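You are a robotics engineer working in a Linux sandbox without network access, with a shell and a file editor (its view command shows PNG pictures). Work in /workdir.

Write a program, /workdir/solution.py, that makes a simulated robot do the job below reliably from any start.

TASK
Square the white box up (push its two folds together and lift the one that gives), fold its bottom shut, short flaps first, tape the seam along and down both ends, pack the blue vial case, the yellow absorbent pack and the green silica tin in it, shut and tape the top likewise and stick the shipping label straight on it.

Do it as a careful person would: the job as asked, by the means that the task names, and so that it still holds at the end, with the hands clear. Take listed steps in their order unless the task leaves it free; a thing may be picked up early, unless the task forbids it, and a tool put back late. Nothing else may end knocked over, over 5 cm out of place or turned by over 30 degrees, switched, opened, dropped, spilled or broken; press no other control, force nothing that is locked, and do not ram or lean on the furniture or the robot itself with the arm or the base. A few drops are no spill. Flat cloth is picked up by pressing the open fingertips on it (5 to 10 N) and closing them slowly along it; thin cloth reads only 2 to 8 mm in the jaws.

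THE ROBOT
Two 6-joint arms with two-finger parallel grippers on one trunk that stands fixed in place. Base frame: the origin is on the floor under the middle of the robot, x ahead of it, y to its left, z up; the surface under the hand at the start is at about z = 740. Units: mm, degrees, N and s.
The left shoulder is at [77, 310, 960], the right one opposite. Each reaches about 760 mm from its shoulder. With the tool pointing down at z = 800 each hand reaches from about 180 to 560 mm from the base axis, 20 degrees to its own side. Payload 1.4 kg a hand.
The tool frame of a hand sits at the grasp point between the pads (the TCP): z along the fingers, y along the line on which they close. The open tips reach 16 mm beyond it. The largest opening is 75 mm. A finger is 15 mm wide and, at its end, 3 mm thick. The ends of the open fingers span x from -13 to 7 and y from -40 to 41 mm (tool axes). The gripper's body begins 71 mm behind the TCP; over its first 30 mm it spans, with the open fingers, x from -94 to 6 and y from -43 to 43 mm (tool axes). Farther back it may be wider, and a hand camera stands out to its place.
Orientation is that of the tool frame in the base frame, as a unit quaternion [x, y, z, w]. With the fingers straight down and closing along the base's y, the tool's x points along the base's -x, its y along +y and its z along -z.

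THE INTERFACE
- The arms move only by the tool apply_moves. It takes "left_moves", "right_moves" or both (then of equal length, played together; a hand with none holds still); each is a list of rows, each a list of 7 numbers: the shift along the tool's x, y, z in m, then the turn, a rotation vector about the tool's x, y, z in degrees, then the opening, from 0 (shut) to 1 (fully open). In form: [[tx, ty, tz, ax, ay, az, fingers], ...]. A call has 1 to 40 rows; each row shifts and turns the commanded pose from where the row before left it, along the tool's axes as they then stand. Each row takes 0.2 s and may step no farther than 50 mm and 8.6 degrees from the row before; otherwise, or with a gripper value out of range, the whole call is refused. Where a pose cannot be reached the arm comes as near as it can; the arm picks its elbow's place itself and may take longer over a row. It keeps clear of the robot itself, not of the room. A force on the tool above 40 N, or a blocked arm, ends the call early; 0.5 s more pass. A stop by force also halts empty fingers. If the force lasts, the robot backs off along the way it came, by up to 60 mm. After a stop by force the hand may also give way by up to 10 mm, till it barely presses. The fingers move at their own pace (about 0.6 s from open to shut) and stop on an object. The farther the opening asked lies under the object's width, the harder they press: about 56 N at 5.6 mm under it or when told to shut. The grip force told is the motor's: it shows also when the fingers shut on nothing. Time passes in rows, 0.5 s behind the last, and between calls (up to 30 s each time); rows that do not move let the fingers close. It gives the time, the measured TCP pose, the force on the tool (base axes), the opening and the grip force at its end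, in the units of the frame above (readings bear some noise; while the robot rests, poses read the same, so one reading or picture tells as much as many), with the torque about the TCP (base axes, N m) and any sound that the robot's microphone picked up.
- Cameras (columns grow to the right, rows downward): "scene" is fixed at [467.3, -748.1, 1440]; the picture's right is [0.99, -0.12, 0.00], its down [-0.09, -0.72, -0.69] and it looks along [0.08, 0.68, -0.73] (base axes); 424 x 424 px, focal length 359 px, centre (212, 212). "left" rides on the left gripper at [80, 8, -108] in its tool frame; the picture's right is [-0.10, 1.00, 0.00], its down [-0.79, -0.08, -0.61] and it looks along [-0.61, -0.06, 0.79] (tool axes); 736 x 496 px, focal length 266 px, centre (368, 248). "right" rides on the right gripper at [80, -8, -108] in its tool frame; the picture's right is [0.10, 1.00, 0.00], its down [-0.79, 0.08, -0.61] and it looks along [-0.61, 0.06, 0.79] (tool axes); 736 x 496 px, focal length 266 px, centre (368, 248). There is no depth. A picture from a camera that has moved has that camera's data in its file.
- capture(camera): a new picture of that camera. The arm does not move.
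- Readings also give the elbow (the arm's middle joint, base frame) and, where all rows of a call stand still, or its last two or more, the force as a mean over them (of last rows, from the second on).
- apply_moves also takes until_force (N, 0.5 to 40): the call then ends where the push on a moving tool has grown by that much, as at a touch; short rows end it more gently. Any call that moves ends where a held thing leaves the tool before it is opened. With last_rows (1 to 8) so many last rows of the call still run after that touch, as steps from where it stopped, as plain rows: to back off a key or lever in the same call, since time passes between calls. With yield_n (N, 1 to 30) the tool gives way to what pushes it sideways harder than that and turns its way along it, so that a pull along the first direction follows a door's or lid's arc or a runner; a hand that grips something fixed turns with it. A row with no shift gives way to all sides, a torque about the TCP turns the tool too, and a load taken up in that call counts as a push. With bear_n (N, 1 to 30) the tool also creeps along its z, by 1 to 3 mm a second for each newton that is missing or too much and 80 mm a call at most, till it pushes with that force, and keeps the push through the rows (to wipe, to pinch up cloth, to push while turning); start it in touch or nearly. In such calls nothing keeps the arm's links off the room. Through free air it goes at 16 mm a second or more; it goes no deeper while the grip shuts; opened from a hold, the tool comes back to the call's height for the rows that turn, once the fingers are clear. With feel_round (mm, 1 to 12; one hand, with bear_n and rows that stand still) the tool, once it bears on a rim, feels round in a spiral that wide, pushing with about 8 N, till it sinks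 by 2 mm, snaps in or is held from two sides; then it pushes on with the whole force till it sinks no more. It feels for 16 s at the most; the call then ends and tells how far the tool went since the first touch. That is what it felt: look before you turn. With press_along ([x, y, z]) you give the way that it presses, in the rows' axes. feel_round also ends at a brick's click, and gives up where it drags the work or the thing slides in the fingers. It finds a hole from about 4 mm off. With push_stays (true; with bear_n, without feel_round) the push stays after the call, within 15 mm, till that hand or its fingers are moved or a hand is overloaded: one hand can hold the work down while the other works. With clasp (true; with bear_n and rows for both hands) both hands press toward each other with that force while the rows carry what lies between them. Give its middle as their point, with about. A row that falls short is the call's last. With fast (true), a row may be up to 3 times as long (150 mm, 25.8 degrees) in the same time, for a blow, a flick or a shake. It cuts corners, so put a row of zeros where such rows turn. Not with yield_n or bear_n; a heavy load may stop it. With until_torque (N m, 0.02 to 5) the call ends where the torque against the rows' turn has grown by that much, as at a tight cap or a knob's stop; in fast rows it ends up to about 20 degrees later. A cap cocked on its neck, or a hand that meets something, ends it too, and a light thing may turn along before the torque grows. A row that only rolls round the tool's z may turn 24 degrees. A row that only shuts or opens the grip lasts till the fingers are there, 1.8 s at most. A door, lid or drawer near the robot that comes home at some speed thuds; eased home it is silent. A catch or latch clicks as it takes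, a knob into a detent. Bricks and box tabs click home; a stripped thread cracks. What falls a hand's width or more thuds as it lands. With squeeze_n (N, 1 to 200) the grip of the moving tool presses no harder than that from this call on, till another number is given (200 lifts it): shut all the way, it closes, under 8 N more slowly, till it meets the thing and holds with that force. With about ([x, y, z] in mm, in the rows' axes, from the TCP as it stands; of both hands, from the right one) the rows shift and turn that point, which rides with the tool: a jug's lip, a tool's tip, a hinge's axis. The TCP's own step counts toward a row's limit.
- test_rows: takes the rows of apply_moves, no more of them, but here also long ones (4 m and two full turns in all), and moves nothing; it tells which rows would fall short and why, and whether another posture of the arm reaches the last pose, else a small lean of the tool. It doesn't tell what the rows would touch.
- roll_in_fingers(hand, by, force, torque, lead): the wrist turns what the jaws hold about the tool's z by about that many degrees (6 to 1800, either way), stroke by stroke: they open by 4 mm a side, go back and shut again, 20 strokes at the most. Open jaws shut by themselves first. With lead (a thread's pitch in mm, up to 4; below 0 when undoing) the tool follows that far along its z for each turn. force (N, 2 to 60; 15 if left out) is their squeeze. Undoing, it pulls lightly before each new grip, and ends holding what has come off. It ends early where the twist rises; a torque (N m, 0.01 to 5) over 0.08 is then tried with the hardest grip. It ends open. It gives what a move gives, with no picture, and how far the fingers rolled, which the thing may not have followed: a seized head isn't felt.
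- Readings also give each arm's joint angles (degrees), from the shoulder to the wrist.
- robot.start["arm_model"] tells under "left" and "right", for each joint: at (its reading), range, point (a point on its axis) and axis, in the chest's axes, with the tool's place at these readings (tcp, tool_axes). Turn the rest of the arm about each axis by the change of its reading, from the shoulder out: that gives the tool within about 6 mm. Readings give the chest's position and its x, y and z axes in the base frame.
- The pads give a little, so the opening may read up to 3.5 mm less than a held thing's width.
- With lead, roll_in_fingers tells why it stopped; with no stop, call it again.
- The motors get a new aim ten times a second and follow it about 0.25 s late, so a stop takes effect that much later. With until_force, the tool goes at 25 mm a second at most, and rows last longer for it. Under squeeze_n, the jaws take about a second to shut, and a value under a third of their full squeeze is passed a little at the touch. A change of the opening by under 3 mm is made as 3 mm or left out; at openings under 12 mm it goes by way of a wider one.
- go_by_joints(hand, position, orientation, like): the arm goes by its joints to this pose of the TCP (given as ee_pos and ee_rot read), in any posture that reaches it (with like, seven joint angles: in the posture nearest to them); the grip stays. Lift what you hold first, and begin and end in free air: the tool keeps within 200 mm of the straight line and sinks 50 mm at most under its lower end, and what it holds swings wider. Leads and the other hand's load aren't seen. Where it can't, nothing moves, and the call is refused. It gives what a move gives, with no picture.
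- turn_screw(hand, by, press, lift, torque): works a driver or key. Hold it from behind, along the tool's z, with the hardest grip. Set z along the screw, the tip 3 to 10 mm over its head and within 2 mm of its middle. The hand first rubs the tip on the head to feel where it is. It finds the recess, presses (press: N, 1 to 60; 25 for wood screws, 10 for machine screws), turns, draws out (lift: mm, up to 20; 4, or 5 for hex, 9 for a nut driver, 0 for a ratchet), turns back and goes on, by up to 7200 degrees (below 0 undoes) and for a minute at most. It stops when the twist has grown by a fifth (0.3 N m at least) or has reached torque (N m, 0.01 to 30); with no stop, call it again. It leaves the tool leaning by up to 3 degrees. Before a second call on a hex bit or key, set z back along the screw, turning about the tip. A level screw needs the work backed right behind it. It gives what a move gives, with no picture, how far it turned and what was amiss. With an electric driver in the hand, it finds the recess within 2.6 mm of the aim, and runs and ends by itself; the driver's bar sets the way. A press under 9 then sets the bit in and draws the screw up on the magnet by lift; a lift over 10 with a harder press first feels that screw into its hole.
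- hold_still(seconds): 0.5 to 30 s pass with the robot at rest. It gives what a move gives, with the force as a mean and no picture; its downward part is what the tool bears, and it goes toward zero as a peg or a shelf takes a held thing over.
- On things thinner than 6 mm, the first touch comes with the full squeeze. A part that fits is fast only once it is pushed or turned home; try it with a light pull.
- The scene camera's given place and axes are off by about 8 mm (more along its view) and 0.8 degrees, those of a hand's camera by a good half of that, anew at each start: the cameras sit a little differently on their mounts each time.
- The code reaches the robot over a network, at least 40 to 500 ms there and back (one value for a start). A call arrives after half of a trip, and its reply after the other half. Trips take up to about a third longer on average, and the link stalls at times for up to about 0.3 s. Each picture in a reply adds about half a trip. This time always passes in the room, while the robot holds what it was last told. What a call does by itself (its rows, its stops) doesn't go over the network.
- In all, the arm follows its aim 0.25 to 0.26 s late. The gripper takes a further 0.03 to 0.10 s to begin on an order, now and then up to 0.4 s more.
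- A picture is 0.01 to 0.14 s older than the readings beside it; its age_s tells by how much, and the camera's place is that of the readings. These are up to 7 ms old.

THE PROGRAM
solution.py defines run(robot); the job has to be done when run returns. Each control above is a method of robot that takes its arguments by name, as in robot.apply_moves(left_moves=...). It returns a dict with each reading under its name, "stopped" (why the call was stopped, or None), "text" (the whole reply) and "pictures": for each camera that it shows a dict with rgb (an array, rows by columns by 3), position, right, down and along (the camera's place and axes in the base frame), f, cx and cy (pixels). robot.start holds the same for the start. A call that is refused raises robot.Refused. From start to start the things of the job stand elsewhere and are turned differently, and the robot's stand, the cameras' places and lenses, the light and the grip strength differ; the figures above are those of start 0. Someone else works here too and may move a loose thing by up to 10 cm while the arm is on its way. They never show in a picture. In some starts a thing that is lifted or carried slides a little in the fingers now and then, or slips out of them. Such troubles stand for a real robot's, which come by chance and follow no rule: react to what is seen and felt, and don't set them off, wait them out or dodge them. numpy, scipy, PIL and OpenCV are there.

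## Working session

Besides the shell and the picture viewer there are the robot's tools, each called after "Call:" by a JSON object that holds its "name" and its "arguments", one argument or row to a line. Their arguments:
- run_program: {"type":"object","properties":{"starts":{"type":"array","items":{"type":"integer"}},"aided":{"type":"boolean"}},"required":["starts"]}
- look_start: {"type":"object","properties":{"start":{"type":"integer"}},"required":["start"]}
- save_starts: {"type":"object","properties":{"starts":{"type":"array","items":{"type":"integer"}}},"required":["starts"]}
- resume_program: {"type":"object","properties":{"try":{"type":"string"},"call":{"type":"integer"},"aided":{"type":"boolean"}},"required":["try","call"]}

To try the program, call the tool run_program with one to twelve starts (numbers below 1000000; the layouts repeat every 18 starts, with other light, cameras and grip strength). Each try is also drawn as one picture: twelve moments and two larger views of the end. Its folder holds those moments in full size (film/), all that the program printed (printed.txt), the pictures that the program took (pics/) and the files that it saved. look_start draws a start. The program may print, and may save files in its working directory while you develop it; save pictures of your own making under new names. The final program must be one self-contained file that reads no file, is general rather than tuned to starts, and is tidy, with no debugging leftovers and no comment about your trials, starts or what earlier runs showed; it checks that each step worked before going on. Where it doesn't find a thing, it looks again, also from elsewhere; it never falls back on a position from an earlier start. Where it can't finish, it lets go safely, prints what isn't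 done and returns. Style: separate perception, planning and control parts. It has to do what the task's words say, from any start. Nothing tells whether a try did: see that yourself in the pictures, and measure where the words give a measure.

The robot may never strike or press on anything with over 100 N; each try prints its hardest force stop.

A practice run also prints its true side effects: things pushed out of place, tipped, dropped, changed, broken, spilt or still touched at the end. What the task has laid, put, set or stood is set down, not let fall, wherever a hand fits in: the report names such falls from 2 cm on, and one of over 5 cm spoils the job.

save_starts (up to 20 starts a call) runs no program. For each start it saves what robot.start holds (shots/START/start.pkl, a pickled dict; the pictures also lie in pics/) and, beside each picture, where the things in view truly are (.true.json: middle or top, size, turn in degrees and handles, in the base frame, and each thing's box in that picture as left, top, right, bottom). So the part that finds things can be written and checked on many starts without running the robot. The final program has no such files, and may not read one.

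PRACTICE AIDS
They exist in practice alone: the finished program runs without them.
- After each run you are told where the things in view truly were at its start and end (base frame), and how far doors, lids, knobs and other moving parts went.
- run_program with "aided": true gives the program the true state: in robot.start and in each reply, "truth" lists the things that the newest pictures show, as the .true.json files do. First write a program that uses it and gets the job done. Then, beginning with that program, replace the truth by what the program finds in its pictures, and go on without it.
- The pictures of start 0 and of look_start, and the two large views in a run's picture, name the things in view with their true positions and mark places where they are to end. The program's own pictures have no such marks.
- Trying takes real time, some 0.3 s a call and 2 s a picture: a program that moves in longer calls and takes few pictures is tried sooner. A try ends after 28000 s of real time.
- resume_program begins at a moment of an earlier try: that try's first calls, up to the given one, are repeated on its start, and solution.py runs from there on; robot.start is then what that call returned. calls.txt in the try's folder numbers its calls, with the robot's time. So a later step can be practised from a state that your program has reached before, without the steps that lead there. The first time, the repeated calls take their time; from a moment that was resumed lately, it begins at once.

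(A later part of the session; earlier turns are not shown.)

```bash
cd /workdir && ls && ls src dev && wc -l src/* && cat src/a_geometry.py src/b_shapes.py
```

```text
__pycache__
dev
pics
runs
shots
solution.py
src
start0
v
dev:
boxlib.py
cal_test.py
calba.py
calba2.py
calba3.py
calfit.py
calfree.pkl
calmatch.pkl
calposes.pkl
cam.py
camerr.py
collect.py
crop.py
dry.py
e1.py
e10.py
e11.py
e2.py
e3.py
e4.py
e5.py
e6.py
e7.py
e8.py
e9.py
fake.py
fitkin.py
geo.py
gunlib.py
gunortho.py
kin.py
last
layouts.py
lib.py
lib0.py
m.py
mk
ortho.py
pick_poses.py
rel.py
search1.py
search2.py
search3.py
stiff.py
t.py
t1.py
t2.py
t3.py
t4.py
t5.py
t6.py
t7.py
t8.py
t9.py
top.py
truecams.pkl
two.py
view.py

src:
a_geometry.py
b_shapes.py
c_models.py
d_perception.py
e_planning.py
f_control.py
  203 src/a_geometry.py
   71 src/b_shapes.py
  165 src/c_models.py
  542 src/d_perception.py
   79 src/e_planning.py
  188 src/f_control.py
 1248 total
"""Sets up a flat carton, packs it, tapes it shut and labels it, with two arms.

The parts are: geometry, models of the things, perception, planning, control and the job.
Lengths are in mm, angles in degrees and forces in N, in the robot's base frame.
"""
from collections import namedtuple
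from dataclasses import dataclass, replace
from functools import cached_property
from itertools import combinations, product

import cv2
import numpy as np
from scipy.ndimage import map_coordinates
from scipy.optimize import least_squares
from scipy.spatial.distance import cdist
from scipy.spatial.transform import Rotation


class Trouble(Exception):
    """A step cannot be done, or did not work."""


# ======================================================================================
# Geometry
# ======================================================================================

def vec(*values):
    return np.array(values, float)


ZERO, UP, EYE = vec(0, 0, 0), vec(0, 0, 1), np.eye(3)
TABLE = 740.0


def unit(v):
    v = np.asarray(v, float)
    return v / np.linalg.norm(v, axis=-1, keepdims=True)


def sin(angle):
    return np.sin(np.radians(angle))


def cos(angle):
    return np.cos(np.radians(angle))


def bearing(y, x):
    return np.degrees(np.arctan2(y, x))


def wrap(angle, period=360):
    return (angle + period / 2) % period - period / 2


def rot_x(angle):
    c, s = cos(angle), sin(angle)
    return np.array([[1, 0, 0], [0, c, -s], [0, s, c]])


def rot_y(angle):
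    c, s = cos(angle), sin(angle)
    return np.array([[c, 0, s], [0, 1, 0], [-s, 0, c]])


def rot_z(angle):
    c, s = cos(angle), sin(angle)
    return np.array([[c, -s, 0], [s, c, 0], [0, 0, 1]])


def rot(turn):
    return cv2.Rodrigues(np.radians(turn))[0]


def turn_of(R):
    return Rotation.from_matrix(R).as_rotvec(degrees=True)


def axes(z, x):
    """The orientation with this z axis whose x axis lies nearest to x."""
    z, x = unit(z), np.asarray(x, float)
    x = unit(x - z * (x @ z))
    return np.column_stack([x, np.cross(z, x), z])


def line(a, b, spacing):
    a, b = np.asarray(a, float), np.asarray(b, float)
    return np.linspace(a, b, int(np.linalg.norm(b - a) / spacing) + 2)


class Frame:
    """A place and an orientation. With @ it carries another frame, or points."""

    def __init__(self, p=ZERO, R=EYE):
        self.p, self.R = np.asarray(p, float), R

    def __matmul__(self, other):
        if isinstance(other, Frame):
            return Frame(self.p + self.R @ other.p, self.R @ other.R)
        return self.p + np.asarray(other, float) @ self.R.T

    @property
    def inverse(self):
        return Frame(-self.p @ self.R, self.R.T)

    @property
    def yaw(self):
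        return bearing(self.R[1, 0], self.R[0, 0])

    def shifted(self, shift):
        return Frame(self.p + shift, self.R)

    def raised(self, height):
        return self.shifted(UP * height)

    def backed(self, distance):
        return self.shifted(-distance * self.R[:, 2])

    def apart(self, other):
        """The distance and the angle to another frame."""
        return np.linalg.norm(other.p - self.p), np.linalg.norm(turn_of(self.R.T @ other.R))

    def toward(self, other, share):
        return Frame(self.p + (other.p - self.p) * share,
                     self.R @ rot(turn_of(self.R.T @ other.R) * share))


def level(x, y, yaw, z=TABLE):
    return Frame((x, y, z), rot_z(yaw))


def placing(point, at, R):
    """The frame with orientation R that has its own point at the given place."""
    return Frame(at - R @ np.asarray(point, float), R)


# --- the arms -------------------------------------------------------------------------

HANDS = ("left", "right")
SIDE = {"left": 1.0, "right": -1.0}
OTHER = {"left": "right", "right": "left"}
JOINT_LOW, JOINT_HIGH = vec(-148, -88, 2, -88, -88, -118), vec(148, 118, 175, 88, 88, 118)
JOINT_AXES = (2, 1, 1, 1, 0, 2)
JOINT_STIFFNESS = vec(320, 320, 320, 15, 14.5, 11)          # N m per radian
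LINKS = vec((20, 0, 0), (0, 0, 264), (-60, 0, 245), (0, 0, 74), (0, 0, 0), (44, 0, 166.3))
FULL_OPENING = 75.0
DOWN = axes((0, 0, -1), (-1, 0, 0))


def arm_base(hand):
    return vec(60, 300 * SIDE[hand], 960)


def chain(hand, q):
    """The frames of the six joints and of the tool."""
    frames = [Frame(arm_base(hand), rot_z(q[0]))]
    turns = rot_y(q[1]), rot_y(q[2]), rot_y(q[3]), rot_x(q[4]), rot_z(q[5]), EYE
    for link, turn in zip(LINKS, turns):
        frames.append(frames[-1] @ Frame(link, turn))
    return frames


def tool_at(hand, q):
    return chain(hand, q)[-1]


def joints_at(hand, tool):
    """The joint angles for a pose of the tool, or None if it is too far away."""
    wrist = tool @ -LINKS[5] - arm_base(hand)
    swing = bearing(wrist[1], wrist[0])
    R = rot_z(-swing) @ tool.R
    sideways = -np.degrees(np.arcsin(np.clip(R[1, 2], -1, 1)))
    pitch = (bearing(R[0, 2], R[2, 2]) + 60) % 360 - 60
    out = np.hypot(wrist[0], wrist[1]) - LINKS[0, 0] - LINKS[3, 2] * sin(pitch)
    height = wrist[2] - LINKS[3, 2] * cos(pitch)
    upper, fore = LINKS[1, 2], np.linalg.norm(LINKS[2])
    bend_cos = (out ** 2 + height ** 2 - upper ** 2 - fore ** 2) / (2 * upper * fore)
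    if abs(bend_cos) > 1:
        return None
    bend = np.degrees(np.arccos(bend_cos))
    shoulder = bearing(out, height) - bearing(fore * sin(bend), upper + fore * bend_cos)
    elbow = bend + bearing(-LINKS[2, 0], LINKS[2, 2])
    roll = Frame(ZERO, (rot_y(pitch) @ rot_x(sideways)).T @ R).yaw
    return vec(swing, shoulder, elbow, pitch - shoulder - elbow, sideways, roll)


def joint_margin(q):
    """How far the joints are from their limits and the elbow from being stretched."""
    if q is None:
        return -99.0
    return min((q - JOINT_LOW).min(), (JOINT_HIGH - q).min(), q[2] - 22)


def jacobian(hand, q, point):
    """How far a point that rides with the tool moves (m) for a radian of each joint."""
    frames = chain(hand, q)[:6]
    directions = np.array([f.R[:, k] for f, k in zip(frames, JOINT_AXES)])
    return np.cross(directions, (point - np.array([f.p for f in frames])) / 1000).T


def camera_mount(hand):
    side = SIDE[hand]
    return Frame((80, 8 * side, -108), axes((-0.61, -0.06 * side, 0.79), (-0.10 * side, 1, 0)))


# ======================================================================================
# Models of the robot and the things
# ======================================================================================

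Block = namedtuple("Block", "frame half")
Balls = namedtuple("Balls", "centres radii")


def block(centre, size, R=EYE):
    return Block(Frame(centre, R), np.asarray(size, float) / 2)


def balls(*groups):
    """Joins groups of centres, each with one radius or with its own radii."""
    groups = [(np.atleast_2d(centres), radius) for centres, radius in groups]
    return Balls(np.vstack([c for c, _ in groups]),
                 np.concatenate([np.zeros(len(c)) + radius for c, radius in groups]))


def carried(frame, shape):
    return Balls(frame @ shape.centres, shape.radii)


def gaps(shape, blocks):
    """The distance from the nearest ball of the shape to each block."""
    places = np.array([b.frame.p for b in blocks])[:, None]
    local = (shape.centres - places) @ np.array([b.frame.R for b in blocks])
    beyond = np.abs(local) - np.array([b.half for b in blocks])[:, None]
    distance = np.linalg.norm(np.maximum(beyond, 0), axis=2) + np.minimum(beyond.max(2), 0)
    return (distance - shape.radii).min(1)


def gap_between(a, b):
    return (cdist(a.centres, b.centres) - a.radii[:, None] - b.radii).min()


def finger_points():
    """Points on the skin of one finger of a shut gripper, in the tool's axes."""
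    sections = ((16, -12, 3), (-19, -33, 10), (-45, -55, 19), (-68, -94, 27))
    points = []
    for lower, upper in zip(sections, sections[1:]):
        for z, fin, thickness in np.linspace(lower, upper, 3, endpoint=upper is sections[-1]):
            points += [line((fin, y, z), (6, y, z), 16) for y in (0, thickness)]
    return np.vstack(points)


FINGER = finger_points()
PALM = np.array(list(product(np.linspace(-88, 0, 7), np.linspace(-39, 39, 6), (-77, -95))))
ARM_LINKS = {1: balls((line((0, 0, 60), (0, 0, 264), 35), 48)),
             2: balls((line((-60, 0, 30), (-60, 0, 245), 25), 36)),
             3: balls((line((0, -20, 0), (0, 20, 0), 20), 38), (line(ZERO, (0, 0, 74), 25), 36)),
             4: balls((line((-45, 0, 0), (20, 0, 0), 20), 36))}
TRUNK = [block((20, 0, 840), (300, 900, 110)), block((20, 0, 1100), (90, 90, 500))]
TABLE_TOP = block((900, 0, TABLE - 50), (1280, 2000, 100))


def hand_shape(hand, grip):
    """Balls that fill the gripper and its camera, in the tool's axes."""
    finger = FINGER + vec(0, grip * FULL_OPENING / 2, 0)
    camera = camera_mount(hand).p
    return balls((finger, 0), (finger * vec(1, -1, 1), 0), (PALM, 7),
                 (line((-10, 0, -112), camera, 10), 6), (camera + vec(2, 0, -2), 17),
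                 (line((-44, 0, -125), (-44, 0, -166), 14), 35))


def arm_shape(hand, q, grip):
    frames = chain(hand, q)
    links = [carried(frames[k], shape) for k, shape in ARM_LINKS.items()]
    return balls(carried(frames[-1], hand_shape(hand, grip)), *links)
```

```bash
cd /workdir && cat src/c_models.py
```

```text
class Model(namedtuple("Model", "edges tangents skin colours blocks")):
    """What a thing looks like: points on its edges and on its coloured skin, and its bulk."""

    def at(self, frame):
        return Model(frame @ self.edges, self.tangents @ frame.R.T, frame @ self.skin, self.colours,
                     [Block(frame @ b.frame, b.half) for b in self.blocks])


def joined(*models):
    arrays = [np.concatenate(group) for group in list(zip(*models))[:4]]
    return Model(*arrays, [b for model in models for b in model.blocks])


def spread(half, spacing):
    count = max(1, round(2 * half / spacing))
    return ((np.arange(count) + 0.5) / count * 2 - 1) * half


def cuboid(size, colour, centre=ZERO, spacing=12.0):
    """A cuboid, or a plate if one side of it is nought."""
    half = np.asarray(size, float) / 2
    edges, tangents, skin = [], [], []
    for k in range(3):
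        i, j = (k + 1) % 3, (k + 2) % 3
        if half[k]:
            for a, b in set(product((-half[i], half[i]), (-half[j], half[j]))):
                along = spread(half[k], spacing)[:, None] * EYE[k]
                edges += list(along + a * EYE[i] + b * EYE[j])
                tangents += [EYE[k]] * len(along)
        if half[i] and half[j]:
            grid = product({-half[k], half[k]}, spread(half[i], spacing * 1.5), spread(half[j], spacing * 1.5))
            skin += [c * EYE[k] + a * EYE[i] + b * EYE[j] for c, a, b in grid]
    model = Model(np.array(edges), np.array(tangents), np.array(skin), np.full(len(skin), colour),
                  [block(ZERO, size)])
    return model.at(Frame(centre))


def drum(radius, height, colour, centre=ZERO, hollow=0.0):
    """An upright cylinder, or a disc if it has no height."""
    angles = np.linspace(0, 360, int(radius * 0.8), endpoint=False)
    ring = np.column_stack([cos(angles), sin(angles), 0 * angles])
    top, rims = UP * height / 2, {-height / 2, height / 2}
    skin = np.vstack([ring * (radius - 5) + top, ring * (hollow + 5) + top, ring * radius])
    side = radius * 2 * cos(45)
    model = Model(np.vstack([ring * radius + UP * z for z in rims]), np.vstack([np.cross(UP, ring)] * len(rims)),
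                  skin, np.full(len(skin), colour),
                  [block(ZERO, (side, side, height), rot_z(a)) for a in (0, 30, 60)])
    return model.at(Frame(centre))


def outline(corners, spacing=10.0):
    """Edges alone, from pairs of corners."""
    runs = [line(a, b, spacing) for a, b in corners]
    tangents = [np.tile(unit(run[-1] - run[0]), (len(run), 1)) for run in runs]
    return Model(np.vstack(runs), np.vstack(tangents), np.zeros((0, 3)), np.array([], str), [])


def skin_of(model):
    return model._replace(edges=model.edges[:0], tangents=model.tangents[:0])


def fingers_model():
    """The outline of the open fingers as their own camera sees it, in the tool's axes."""
    edges = vec(((3.3, 3.6, 16), (7.7, 6.2, -16)), ((7.7, 6.7, -18), (7.7, 17.6, -43)),
                ((-11.3, 1.2, 16), (-31.3, 0.5, -17)), ((3.7, 1.4, 18), (-8.3, 1.2, 18)))
    edges = edges + vec(0, FULL_OPENING / 2, 0)
    return outline([*edges, *(edges * vec(1, -1, 1))], 3)


# --- things that lie on the table; their frames are on it -----------------------------

CASE, PACK, TIN = "blue vial case", "yellow absorbent pack", "green silica tin"
GUN, FEEDER, LEAFLET, FLAT, BOX = "tape gun", "label feeder", "leaflet", "flat box", "box"
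ITEM_SIZE = {CASE: vec(85, 50, 38), PACK: vec(90, 52, 30), TIN: vec(48, 48, 36)}
LABEL_SIZE, LABEL_PLACE = vec(114, 76, 0), vec(-25.7, 0, 75.5)
ROLLER, ROLLER_RADIUS, HANDLE = vec(104.5, -59.5, 29), 12.0, vec(-125, -27.5, 29)


def flat_box_model():
    """Its x lies along the folds, and the fold that gives is at y = -185."""
    corners = []
    for side in (-1, 1):
        corners += [((126.8 * side, -178, 13), (126.8 * side, 28, 13)),
                    ((123 * side, 43, 12.7), (123 * side, 178, 7.8)),
                    ((58 * side, -183.5, 13), (120 * side, -183.5, 13)),
                    ((56 * side, 182.7, 7.8), (118 * side, 182.7, 7.8))]
    return joined(outline(corners), skin_of(cuboid((246, 366, 0), "white", (0, 0, 7), 14)))


def gun_model():
    """The gun lies on its side, with its x from the handle toward the roller."""
    return joined(cuboid((129, 22, 28), "red", HANDLE, 9), drum(ROLLER_RADIUS, 48, "dark", ROLLER),
                  drum(54, 48, "orange", (0, 0, 30), hollow=38), drum(38, 0, "red", (0, 0, 54)))


MODELS = {
    CASE: cuboid(ITEM_SIZE[CASE], "blue", (0, 0, 19), 7),
    PACK: cuboid(ITEM_SIZE[PACK], "yellow", (0, 0, 15), 7),
    TIN: drum(24, 36, "green", (0, 0, 18)),
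    GUN: gun_model(),
    FEEDER: joined(cuboid((107, 118, 73), "dark", (4.7, 0, 36.5)), cuboid(LABEL_SIZE, "white", LABEL_PLACE, 6)),
    LEAFLET: cuboid((282, 420, 0), "grey", spacing=20).at(placing((-141, 0, 0), ZERO, rot_y(-70))),
    FLAT: flat_box_model(),
}


# --- the box, once it is open ---------------------------------------------------------

HALF_LENGTH, HALF_WIDTH, FLAP = 112.0, 77.0, 75.0
SHORT_HINGE, LONG_HINGE, LID = 47.0, 51.0, 54.0
WALL_PLATES = [cuboid((2 * HALF_WIDTH, 0, 2 * SHORT_HINGE), "grey"), cuboid((2 * HALF_LENGTH, 0, 2 * LONG_HINGE), "grey")]
FLAP_PLATES = [cuboid((2 * half - 8, 0, FLAP), "grey", UP * FLAP / 2) for half in (HALF_WIDTH, HALF_LENGTH)]
UPRIGHT, SHUT = (0.0, 0.0, 0.0, 0.0), (90.0, 90.0, 90.0, 90.0)


@dataclass(frozen=True)
class Carton:
    """The box. Its x runs along its length to the left and its z to the end that is worked on.

    place: the frame on the table under its middle, with x along the box
    tip: 0 with that end up, 90 with it toward the robot, 180 with it down
    lean: how far the walls are out of square
    flaps: how far that end's left, right, near and far flaps are folded in
    """
    place: Frame
    tip: float = 0.0
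    lean: float = 0.0
    flaps: tuple = UPRIGHT
    bottom_shut: bool = False

    @cached_property
    def attitude(self):
        below = LID if self.bottom_shut and self.tip < 90 else LONG_HINGE + FLAP
        height = (2 + (HALF_WIDTH - 2) * cos(self.lean)) * abs(sin(self.tip)) + below * abs(cos(self.tip))
        return Frame(UP * height, rot_x(-self.tip))

    @property
    def frame(self):
        return self.place @ self.attitude

    @property
    def top(self):
        """The frame in the middle of the shut flaps of a standing box."""
        return self.frame @ Frame(UP * LID)

    @cached_property
    def form(self):
        across = vec(sin(self.lean), cos(self.lean), 0)
        walls = (((HALF_LENGTH, 0, 0), -90 - self.lean, 0), ((-HALF_LENGTH, 0, 0), 90 - self.lean, 0),
                 (across * HALF_WIDTH, 0, 1), (-across * HALF_WIDTH, 180, 1))
        parts = []
        for (middle, yaw, kind), angle in zip(walls, self.flaps):
            wall, hinge = Frame(middle, rot_z(yaw)), UP * (SHORT_HINGE, LONG_HINGE)[kind]
            parts += [WALL_PLATES[kind].at(wall), FLAP_PLATES[kind].at(wall @ Frame(hinge, rot_x(angle))),
                      FLAP_PLATES[kind].at(wall @ Frame(-hinge, rot_x(180 - 90 * self.bottom_shut)))]
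        return joined(*parts).at(self.attitude)

    @cached_property
    def model(self):
        return self.form.at(self.place)

    def moved(self, x, y, yaw):
        return replace(self, place=level(x, y, yaw))
```

```bash
cd /workdir && cat src/d_perception.py
```

```text
# ======================================================================================
# Perception
# ======================================================================================

CAMERAS = (*HANDS, "scene")

# Hue, its half range, and the least and greatest saturation, after white balance.
TINTS = {"table": (31, 13, 0.17, 0.44), "orange": (27, 9, 0.48, 1), "yellow": (46, 9, 0.42, 1),
         "red": (2, 14, 0.36, 1), "green": (138, 25, 0.25, 1), "blue": (225, 20, 0.36, 1)}


class View:
    """A picture, with the frame of its camera (right, down, along) and the robot's place in it."""

    def __init__(self, name, picture, camera, robot, white):
        self.name, self.picture, self.rgb = name, picture, picture["rgb"]
        self.camera, self.white = camera, white
        self.focal, self.centre = picture["f"], vec(picture["cx"], picture["cy"]) - 0.5
        self.free = np.ones(self.rgb.shape[:2], np.uint8)
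        for pixel, depth, radius in zip(*self.project(robot.centres), robot.radii) if robot else ():
            if depth > radius + 12 and np.abs(pixel).max() < 3000:
                size = (radius + 6) * self.focal / np.sqrt(depth ** 2 - radius ** 2) + 2
                cv2.circle(self.free, tuple(pixel.astype(int).tolist()), int(size), 0, -1)
        self.free[:3] = self.free[-3:] = self.free[:, :3] = self.free[:, -3:] = 0
        self._maps = {}

    def project(self, points, camera=None):
        local = (camera or self.camera).inverse @ points
        return local[..., :2] / np.maximum(local[..., 2:], 1) * self.focal + self.centre, local[..., 2]

    def rays(self, pixels):
        """Directions in the camera's own axes."""
        pixels = np.atleast_2d(pixels)
        return unit(np.column_stack([(pixels - self.centre) / self.focal, np.ones(len(pixels))]))

    def read(self, image, pixels):
        limit = vec(image.shape[1] - 1, image.shape[0] - 1)
        index = np.clip(pixels + 0.5, 0, limit).astype(int)
        return image[index[..., 1], index[..., 0]]

    def unhidden(self, points, blocks):
        """Which points no block hides."""
        shown = np.ones(len(points), bool)
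        reach = 1 - 3.0 / np.linalg.norm(points - self.camera.p, axis=1)
        for frame, half in blocks:
            start = frame.inverse @ self.camera.p
            step = frame.inverse @ points - start + 1e-9
            half = np.maximum(half - 1.0, 0.01)
            a, b = (-half - start) / step, (half - start) / step
            enter, leave = np.minimum(a, b).max(1), np.maximum(a, b).min(1)
            shown &= ~((enter < leave) & (enter < reach) & (leave > 0))
        return shown

    def shows(self, points, blocks=()):
        pixels, depth = self.project(points)
        return (depth > 25) & (self.read(self.free, pixels) > 0) & self.unhidden(points, blocks)

    @cached_property
    def hsv(self):
        smooth = cv2.GaussianBlur((self.rgb / self.white).astype(np.float32), (0, 0), 0.8)
        hsv = cv2.cvtColor(smooth, cv2.COLOR_RGB2HSV)
        hsv[..., 2] /= np.percentile(hsv[..., 2], 97)
        return hsv

    @cached_property
    def tones(self):
        """The picture on a scale on which steps in the shade count nearly as much as lit ones."""
        return cv2.GaussianBlur(np.log(self.rgb.astype(np.float32) + 40), (0, 0), 0.7)

    def coloured(self, colour):
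        if colour not in self._maps:
            hue, saturation, value = self.hsv.transpose(2, 0, 1)
            if colour in TINTS:
                middle, span, low, high = TINTS[colour]
                mask = (np.abs(wrap(hue - middle)) < span) & (saturation > low) & (saturation <= high) & (value > 0.1)
            else:
                mask = {"white": (saturation < 0.15) & (value > 0.68), "dark": value < 0.38,
                        "grey": (saturation < 0.17) & (value > 0.2)}[colour]
            self._maps[colour] = mask & (self.free > 0)
        return self._maps[colour]

    def likeness(self, colour, blur):
        """1 on this colour, -1 on bare table, 0 where the picture tells nothing."""
        if (colour, blur) not in self._maps:
            image = self.coloured(colour).astype(np.float32) - self.coloured("table")
            self._maps[colour, blur] = cv2.GaussianBlur(image, (0, 0), blur)
        return self._maps[colour, blur]

    def edge_field(self, blur):
        """The edges of the picture, smeared out, as vectors at twice their direction."""
        if blur not in self._maps:
            dx, dy = (cv2.Sobel(self.tones, -1, *order) / 8 for order in ((1, 0), (0, 1)))
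            field = np.dstack([(dy * dy - dx * dx).mean(2), -2 * (dx * dy).mean(2)])
            power = np.linalg.norm(field, axis=2)
            strongest = cv2.dilate(power, np.ones((5, 5), np.uint8))
            field *= (self.free / (strongest + 0.02 ** 2))[..., None]
            self._maps[blur] = cv2.GaussianBlur(field, (0, 0), blur) * np.hypot(1, 1.1 * blur)
        return self._maps[blur]

    def crossings(self, points, tangents, reach):
        """Looks across each edge of a model for the edge in the picture.

        Gives where it is, the direction across it, and whether one was found.
        """
        pixels = self.project(points)[0]
        along = unit(self.project(points + tangents)[0] - pixels + 1e-9)
        across = along[:, ::-1] * (1, -1)
        steps = np.arange(-reach - 1, reach + 1.01, 0.5)
        profile = 0
        for beside in (-1.5, 0, 1.5):
            where = (pixels + along * beside)[:, None] + across[:, None] * steps[:, None]
            profile += cv2.remap(self.tones, where.astype(np.float32), None, cv2.INTER_LINEAR,
                                 borderMode=cv2.BORDER_REPLICATE) / 3
        slope = np.sqrt(((profile[:, 2:] - profile[:, :-2]) ** 2).mean(2))
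        before, here, after = slope[:, :-2], slope[:, 1:-1], slope[:, 2:]
        worth = np.where((here >= before) & (here > after) & (here > 0.014),
                         np.sqrt(here) * np.exp(-(steps[2:-2] / reach) ** 2), 0)
        best = np.arange(len(points)), worth.argmax(1)
        fraction = (after - before)[best] / (2 * (2 * here - before - after)[best] + 1e-9)
        offset = steps[2:-2][best[1]] + 0.5 * np.clip(fraction, -1, 1)
        return pixels + across * offset[:, None], across, worth[best] > 0

    @cached_property
    def features(self):
        sift = cv2.SIFT_create(1200, contrastThreshold=0.02)
        points, words = sift.detectAndCompute(cv2.cvtColor(self.rgb, cv2.COLOR_RGB2GRAY), self.free)
        if words is None:
            return np.zeros((0, 3)), np.zeros((0, 128))
        return self.rays(np.array([p.pt for p in points]) - 0.25), np.sqrt(words / words.sum(1, keepdims=True))


# --- fitting models to views ----------------------------------------------------------

def edge_match(view, points, tangents, blur):
    """How well the picture has an edge, running the same way, at each point."""
    pixels = view.project(points)[0]
    x, y = np.moveaxis(unit(view.project(points + tangents)[0] - pixels + 1e-9), -1, 0)
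    field = view.read(view.edge_field(blur), pixels)
    return np.minimum(field[..., 0] * (x * x - y * y) + field[..., 1] * 2 * x * y, 1)


def skin_match(view, points, colours, blur):
    """How well the picture has the right colour at each point."""
    pixels, match = view.project(points)[0], np.zeros(points.shape[:-1])
    for colour in set(colours):
        match[..., colours == colour] = view.read(view.likeness(colour, blur), pixels[..., colours == colour, :])
    return match


def agreement(model, views, blocks=(), blur=1):
    """A score by which to choose among models of the same thing."""
    blocks, total = [*model.blocks, *blocks], 0.0
    for view in views:
        edges, skin = view.shows(model.edges, blocks), view.shows(model.skin, blocks)
        total += (edge_match(view, model.edges[edges], model.tangents[edges], blur) - 0.2).sum()
        total += np.minimum(skin_match(view, model.skin[skin], model.colours[skin], blur), 0.2).sum()
    return total


def search(model, guess, reach, turn, views, blocks=()):
    """The model's frame, shifted and turned on the level from a guess, that suits the views best."""
    random, placed = np.random.default_rng(0), model.at(guess)
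    blocks = [*placed.blocks, *blocks]
    seen = [(view, *(random.permutation(np.flatnonzero(view.unhidden(points, blocks)))[:most]
                     for points, most in ((placed.edges, 120), (placed.skin, 60)))) for view in views]

    def score(trials, blur):
        turns, total = np.array([rot_z(-angle) for angle in trials[:, 2]]), np.zeros(len(trials))
        places = (guess.p + trials * vec(1, 1, 0))[:, None]
        for view, edges, skin in seen:
            total += edge_match(view, places + (placed.edges[edges] - guess.p) @ turns,
                                placed.tangents[edges] @ turns, blur).sum(1)
            total += skin_match(view, places + (placed.skin[skin] - guess.p) @ turns, placed.colours[skin], blur).sum(1)
        return total

    limits = vec(reach, reach, turn)
    width = limits / 4
    trials = np.vstack([ZERO, random.uniform(-1, 1, (200 + 8 * int(reach + turn), 3)) * limits])
    for blur in (7, 4, 4, 2, 1):
        best = trials[np.argsort(-score(trials, blur))[:10]]
        trials = np.vstack([best, np.repeat(best, 16, 0) + random.normal(0, 1, (160, 3)) * width])
        width = width / 2
    return nudged(guess, best[0])


def edge_pairs(model, view, blocks, reach):
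    """The edge points that the view shows and has an edge for, with that edge, and how many it shows."""
    shown = np.flatnonzero(view.shows(model.edges, [*model.blocks, *blocks]))
    if not len(shown):
        return shown, np.zeros((0, 2)), np.zeros((0, 2)), 0
    pixels, across, found = view.crossings(model.edges[shown], model.tangents[shown], reach)
    return shown[found], pixels[found], across[found], len(shown)


def refine(build, spreads, views, blocks=()):
    """Fits the numbers that build a model, all nought at first, to the edges in the views."""
    values = np.zeros(len(spreads))
    for reach in (6, 4, 3):
        model = build(values)
        pairs = [(view, *edge_pairs(model, view, blocks, reach)[:3]) for view in views]
        slopes = np.dstack([build(values + step * 0.1).edges - model.edges for step in np.eye(len(values))]) * 10

        def misfit(change):
            edges = model.edges + slopes @ change
            return np.concatenate([((view.project(edges[index])[0] - pixels) * across).sum(1)
                                   for view, index, pixels, across in pairs])

        values = values + robust_step(misfit, values, spreads, reach / 2.5)
    return values


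def robust_step(misfit, values, spreads, scale):
    """The change of the values that makes the misfits small, giving large ones little weight."""
    count, base = len(values), misfit(0 * values)
    slopes = np.column_stack([misfit(step * 0.01) - base for step in np.eye(count)]) * 100
    prior, change = 1 / np.asarray(spreads, float) ** 2, np.zeros(count)
    for _ in range(6):
        weights = 0.15 / (1 + ((base + slopes @ change) / scale) ** 2) ** 2
        change = -np.linalg.solve(slopes.T * weights @ slopes + np.diag(prior),
                                  slopes.T @ (weights * base) + prior * values)
    return change


def is_seen(model, views, blocks=()):
    """Whether the views bear the model out, both by its edges and by its colours."""
    blocks, misses, shown, likeness = [*model.blocks, *blocks], [], 0, []
    for view in views:
        index, pixels, across, count = edge_pairs(model, view, blocks, 4)
        misses += list(np.abs(((view.project(model.edges[index])[0] - pixels) * across).sum(1)))
        shown += count
        skin = view.shows(model.skin, blocks)
        likeness += list(skin_match(view, model.skin[skin], model.colours[skin], 1))
    return shown >= 25 and (np.array(misses) < 2.5).sum() > 0.55 * shown and np.sum(likeness) > 0.3 * len(likeness)


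def nudged(frame, values):
    return Frame(frame.p + vec(values[0], values[1], 0), rot_z(values[2]) @ frame.R)


def locate(model, guess, reach, turn, views, blocks=()):
    found = search(model, guess, reach, turn, views, blocks)
    if reach > 40 or turn > 30:
        found = search(model, found, 20, 15, views, blocks)
    return nudged(found, refine(lambda values: model.at(nudged(found, values)), (8, 8, 8), views, blocks))


def fit_carton(guess, reach, turn, views, blocks):
    """The box near a guess, with the lean of its walls and the angles of its flaps."""
    leans = [guess.lean]
    if guess.tip == 90 and not guess.bottom_shut:
        leans = [guess.lean + change for change in (-12, 0, 12, 24, 36)]
    cartons = [replace(guess, lean=lean) for lean in leans]
    cartons = [replace(c, place=locate(c.form, c.place, reach, turn, views, blocks)) for c in cartons]
    found = max(cartons, key=lambda c: agreement(c.model, views, blocks))
    for k in np.flatnonzero(np.isin(guess.flaps, (0, 90), invert=True)):
        cartons = [replace(found, flaps=tuple(found.flaps + np.eye(4)[k] * change)) for change in range(-24, 25, 4)]
        found = max(cartons, key=lambda c: agreement(c.model, views, blocks))

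    def build(values):
        return replace(found, place=nudged(found.place, values), lean=found.lean + values[3],
                       flaps=tuple(found.flaps + values[4:] * np.isin(guess.flaps, (0, 90), invert=True)))

    spreads = (6, 6, 4, 0.01 if guess.bottom_shut or guess.flaps == SHUT else 4, 4, 4, 4, 4)
    return build(refine(lambda values: build(values).model, spreads, views, blocks))


# --- calibration ----------------------------------------------------------------------

# How far an arm's joint readings and its camera's place and turn may be off, and how much
# further the camera may stray in any one posture.
ARM_SPREADS = vec(0.7, 0.6, 0.6, 1.5, 2, 2.5, 0.8, 0.8, 1.5, 0.3, 0.3, 0.3)
STRAY_SPREADS = vec(1.2, 1.2, 1.2, 0.18, 0.18, 0.18)


def adjusted(frame, values):
    return frame @ Frame(values[:3], rot(values[3:]))


def align_camera(views, model, spreads, blocks=()):
    """The true frame of the camera that took these views, from a model whose place is known."""
    given = views[0].camera

    def score(values):
        for view in views:
            view.camera = adjusted(given, values)
        return sum(edge_match(view, model.edges, model.tangents, 2).sum() for view in views)

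    values = max(np.random.default_rng(0).normal(0, 1.3, (600, 6)) * spreads, key=score)
    for reach in (6, 4, 3, 3):
        score(values)
        pairs = [(view, *edge_pairs(model, view, blocks, reach)[:3]) for view in views]

        def misfit(change):
            camera = adjusted(given, values + change)
            return 2 * np.concatenate([((view.project(model.edges[index], camera)[0] - pixels) * across).sum(1)
                                       for view, index, pixels, across in pairs])

        values = values + robust_step(misfit, values, spreads, reach)
    score(values)
    return views[0].camera


def mount_from_fingers(hand, views):
    """Where a hand's camera sits, from the open fingers, which alone stay put in its pictures."""
    blend = np.percentile([view.rgb for view in views], 70, axis=0).astype(np.uint8)
    view = View(hand, {**views[0].picture, "rgb": blend}, camera_mount(hand), None, views[0].white)
    return align_camera([view], fingers_model(), vec(3, 3, 5.5, 0.3, 0.3, 0.3))


def matched_rays(views):
    """Pairs of rays from two views to the same feature, with the numbers of the views."""
    numbers, rays = [], []
    for (i, a), (j, b) in combinations(enumerate(view.features for view in views), 2):
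        if min(len(a[0]), len(b[0])) > 2:
            distance = 2 - 2 * a[1] @ b[1].T
            nearest, rows = np.argpartition(distance, 1, axis=1), np.arange(len(distance))
            clear = distance[rows, nearest[:, 0]] < 0.6 * distance[rows, nearest[:, 1]]
            clear &= distance.argmin(0)[nearest[:, 0]] == rows
            numbers += [(i, j)] * clear.sum()
            rays.append(np.stack([a[0][clear], b[0][nearest[clear, 0]]], axis=1))
    every = len(numbers) // 3000 + 1
    return np.array(numbers)[::every], np.concatenate(rays)[::every]


class Calibration:
    """Finds the errors of the joint readings from the hands' views of the same features and things."""

    def __init__(self, views, readings, mounts):
        self.views, self.readings, self.mounts = views, readings, mounts
        self.numbers, self.rays = matched_rays(views)
        self.errors = np.zeros(24 + 6 * len(views))
        self.spreads = np.concatenate([ARM_SPREADS, ARM_SPREADS, np.tile(STRAY_SPREADS, len(views))])

    def result(self, hand, errors=None):
        """The offsets of the arm's joints and the mount of its camera."""
        own = (self.errors if errors is None else errors)[12 * HANDS.index(hand):][:12]
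        return own[:6], adjusted(self.mounts[hand], own[6:])

    def _cameras(self, errors):
        arms = {hand: self.result(hand, errors) for hand in HANDS}
        return [adjusted(tool_at(view.name, q + arms[view.name][0]) @ arms[view.name][1], stray)
                for view, q, stray in zip(self.views, self.readings, errors[24:].reshape(-1, 6))]

    def _ray_misfit(self, cameras):
        places, turns = np.array([c.p for c in cameras]), np.array([c.R for c in cameras])
        a, b = np.einsum("nkij,nkj->kni", turns[self.numbers], self.rays)
        base = unit(places[self.numbers[:, 0]] - places[self.numbers[:, 1]])
        size = np.sqrt((np.cross(a, base) ** 2 + np.cross(b, base) ** 2).sum(1))
        return (np.cross(a, b) * base).sum(1) / size * self.views[0].focal

    def _correct(self, change):
        self.errors = self.errors + change
        for view, camera in zip(self.views, self._cameras(self.errors)):
            view.camera = camera

    def fit_features(self):
        for scale in (30, 14, 6, 3):
            self._correct(robust_step(lambda change: self._ray_misfit(self._cameras(self.errors + change)) * 4 / scale,
                                      self.errors, self.spreads, 4))

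    def fit_things(self, things):
        """Adds the edges of things of known size, which fix the height; gives their frames anew."""
        shifts, count = np.zeros(3 * len(things)), len(self.errors)

        def placed(values):
            return {name: nudged(frame, v) for (name, frame), v in zip(things.items(), values.reshape(-1, 3))}

        def model(values):
            return joined(*(MODELS[name].at(frame) for name, frame in placed(values).items()))

        for reach in (9, 6, 4, 3, 3):
            pairs = [edge_pairs(model(shifts), view, TRUNK, reach)[:3] for view in self.views]

            def misfit(change):
                cameras, edges = self._cameras(self.errors + change[:count]), model(shifts + change[count:]).edges
                return np.concatenate([3 * self._ray_misfit(cameras)] + [
                    1.5 * ((view.project(edges[index], camera)[0] - pixels) * across).sum(1)
                    for view, camera, (index, pixels, across) in zip(self.views, cameras, pairs)])

            change = robust_step(misfit, np.concatenate([self.errors, shifts]),
                                 np.concatenate([self.spreads, np.full(len(shifts), 20)]), reach)
            self._correct(change[:count])
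            shifts = shifts + change[count:]
        return placed(shifts)


def white_of(views):
    """The colour that a camera gives to the box, the brightest thing in the middle of the table."""
    grid = np.array(list(product(range(330, 640, 6), range(-300, 300, 6), [TABLE])))
    tints = []
    for view in views:
        shades = view.read(view.rgb, view.project(grid[view.shows(grid)])[0]).astype(float)
        if len(shades) > 300:
            bright = np.median(shades[shades[:, 2] >= np.percentile(shades[:, 2], 85)], axis=0)
            tints.append(bright / bright.mean())
    return np.median(tints, axis=0) if tints else np.ones(3)


# --- finding things on the table ------------------------------------------------------

GRID_X, GRID_Y = np.arange(220, 900, 5), np.arange(-760, 800, 5)
GRID = np.array(list(product(GRID_X, GRID_Y, [TABLE]))).reshape(len(GRID_X), len(GRID_Y), 3)
# By which colours, at what height and over what width a thing is first made out, and how far
# from there and from straight it is then sought.
CLUES = {FLAT: (["white"], 9, 250, 50, 45), CASE: (["blue"], 15, 60, 30, 90), PACK: (["yellow"], 12, 60, 30, 90),
         TIN: (["green"], 15, 40, 30, 1), GUN: (["orange", "red"], 30, 110, 30, 180),
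         FEEDER: (["dark"], 0, 100, 60, 45), LEAFLET: (["grey"], 0, 250, 130, 20),
         BOX: (["grey"], 0, 160, 70, 45)}


def colour_map(views, colours, height):
    """For each spot of the grid, the share of the views in which it has one of these colours."""
    points = GRID.reshape(-1, 3) + UP * height
    votes, seen = np.zeros(len(points)), np.zeros(len(points))
    for view in views:
        shown, pixels = view.shows(points, TRUNK), view.project(points)[0]
        votes += shown * sum(view.read(view.coloured(colour), pixels) for colour in colours)
        seen += shown
    return (votes / (seen + 0.3)).reshape(GRID.shape[:2])


class Bench:
    """What is known of the table and of the things on it."""

    def __init__(self):
        self.things, self.carton = {}, None
        self.near, self.right, self.left = GRID_X[0], GRID_Y[0], GRID_Y[-1]

    @property
    def table(self):
        return block((self.near + 400, (self.left + self.right) / 2, TABLE - 50), (800, self.left - self.right, 100))

    def blocks(self, *without):
        """Everything that stands on the table, and the trunk."""
        models = [MODELS[name].at(frame) for name, frame in self.things.items() if name not in without]
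        if self.carton and BOX not in without:
            models.append(self.carton.model)
        return TRUNK + [b for model in models for b in model.blocks]

    def is_over_table(self, points, margin=0.0):
        x, y = points[..., 0], points[..., 1]
        return (x > self.near + margin) & (y > self.right + margin) & (y < self.left - margin)

    def measure_table(self, views):
        bare = colour_map(views, ["table"], 0) > 0.45
        rows, columns = np.flatnonzero(bare.sum(1) > 30), np.flatnonzero(bare.sum(0) > 12)
        if not len(rows) or not len(columns):
            raise Trouble("the table is not to be seen")
        self.near, self.right, self.left = GRID_X[rows[0]], GRID_Y[columns[0]], GRID_Y[columns[-1]]

    def spot(self, name, views):
        """Where on the table the thing's colours show best, if anywhere."""
        colours, height, width = CLUES[name][:3]
        within = self.is_over_table(GRID, 25 * (name in (FEEDER, LEAFLET, BOX)))
        if name in (FLAT, BOX, LEAFLET):
            within &= (GRID[..., 0] > 700) if name == LEAFLET else (GRID[..., 0] < 640)
        share = cv2.GaussianBlur(colour_map(views, colours, height) * within, (0, 0), width / 15)
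        return GRID.reshape(-1, 3)[share.argmax()] if share.max() > 0.2 else None

    def find(self, name, views, checked=True):
        """Looks for a thing where it was last seen, then anywhere; tells whether it was found."""
        model, blocks = MODELS[name], self.blocks(name)

        def guesses():
            if name in self.things:
                yield self.things[name], 15, 1 if name == TIN else 8
            spot = self.spot(name, views)
            if spot is not None:
                yield level(750 if name == LEAFLET else spot[0], spot[1], 0), *CLUES[name][3:]

        for guess in guesses():
            frame = locate(model, *guess, views, blocks)
            if not checked or is_seen(model.at(frame), views, blocks):
                self.things[name] = frame
                return True
        return False

    def find_carton(self, views, *others):
        """Looks for the box as it is expected, then anywhere, also in the other states given."""
        blocks, expected = self.blocks(BOX), self.carton

        def guesses():
            yield [expected], 22, 8
            yield [expected, *others], 70, 25
            spot = self.spot(BOX, views)
            if spot is not None:
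                yield [c.moved(*spot[:2], c.place.yaw) for c in (expected, *others)], *CLUES[BOX][3:]

        for cartons, reach, turn in guesses():
            found = max((fit_carton(carton, reach, turn, views, blocks) for carton in cartons),
                        key=lambda carton: agreement(carton.model, views, blocks))
            if is_seen(found.model, views, blocks):
                self.carton = found
                return True
        return False


class Eyes:
    """Takes pictures and knows where the cameras truly are."""

    def __init__(self, robot, arms):
        self.robot, self.arms = robot, arms
        self.mounts = {hand: camera_mount(hand) for hand in HANDS}
        self.white = {name: np.ones(3) for name in CAMERAS}
        self.scene = None

    def look(self, *names):
        robot = balls(*(arm_shape(hand, self.arms.joints(hand), self.arms.width(hand) / FULL_OPENING)
                        for hand in HANDS))
        views = []
        for name in names or CAMERAS:
            picture = self.robot.capture(camera=name)["pictures"][name]
            if name in HANDS:
                camera = self.arms.tool(name) @ self.mounts[name]
            else:
                camera = self.scene or Frame(picture["position"], axes(picture["along"], picture["right"]))
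            views.append(View(name, picture, camera, robot, self.white[name]))
        return views

    def calibrate(self, views, readings, bench):
        """From the survey's views and the joint readings that go with those of the hands."""
        of = {name: [view for view in views if view.name == name] for name in CAMERAS}
        self.white = {name: white_of(of[name]) for name in CAMERAS}
        for view in views:
            view.white = self.white[view.name]
        close = [view for view in views if view.name in HANDS]
        fit = Calibration(close, readings, {hand: mount_from_fingers(hand, of[hand]) for hand in HANDS})
        fit.fit_features()
        for name in (FLAT, CASE, PACK, TIN):
            bench.find(name, close[::3], checked=False)
        if FLAT not in bench.things:
            raise Trouble("the flat box is not to be seen")
        bench.things = fit.fit_things(bench.things)
        self.mounts = {hand: fit.result(hand)[1] for hand in HANDS}
        self.arms.recalibrate({hand: fit.result(hand)[0] for hand in HANDS})
        bench.measure_table(close)
        for name in (GUN, FEEDER, LEAFLET):
            bench.find(name, close)
        known = joined(*(MODELS[name].at(frame) for name, frame in bench.things.items() if name != LEAFLET))
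        self.scene = align_camera(of["scene"], known, vec(6, 6, 10, 0.7, 0.7, 0.7), TRUNK)
```

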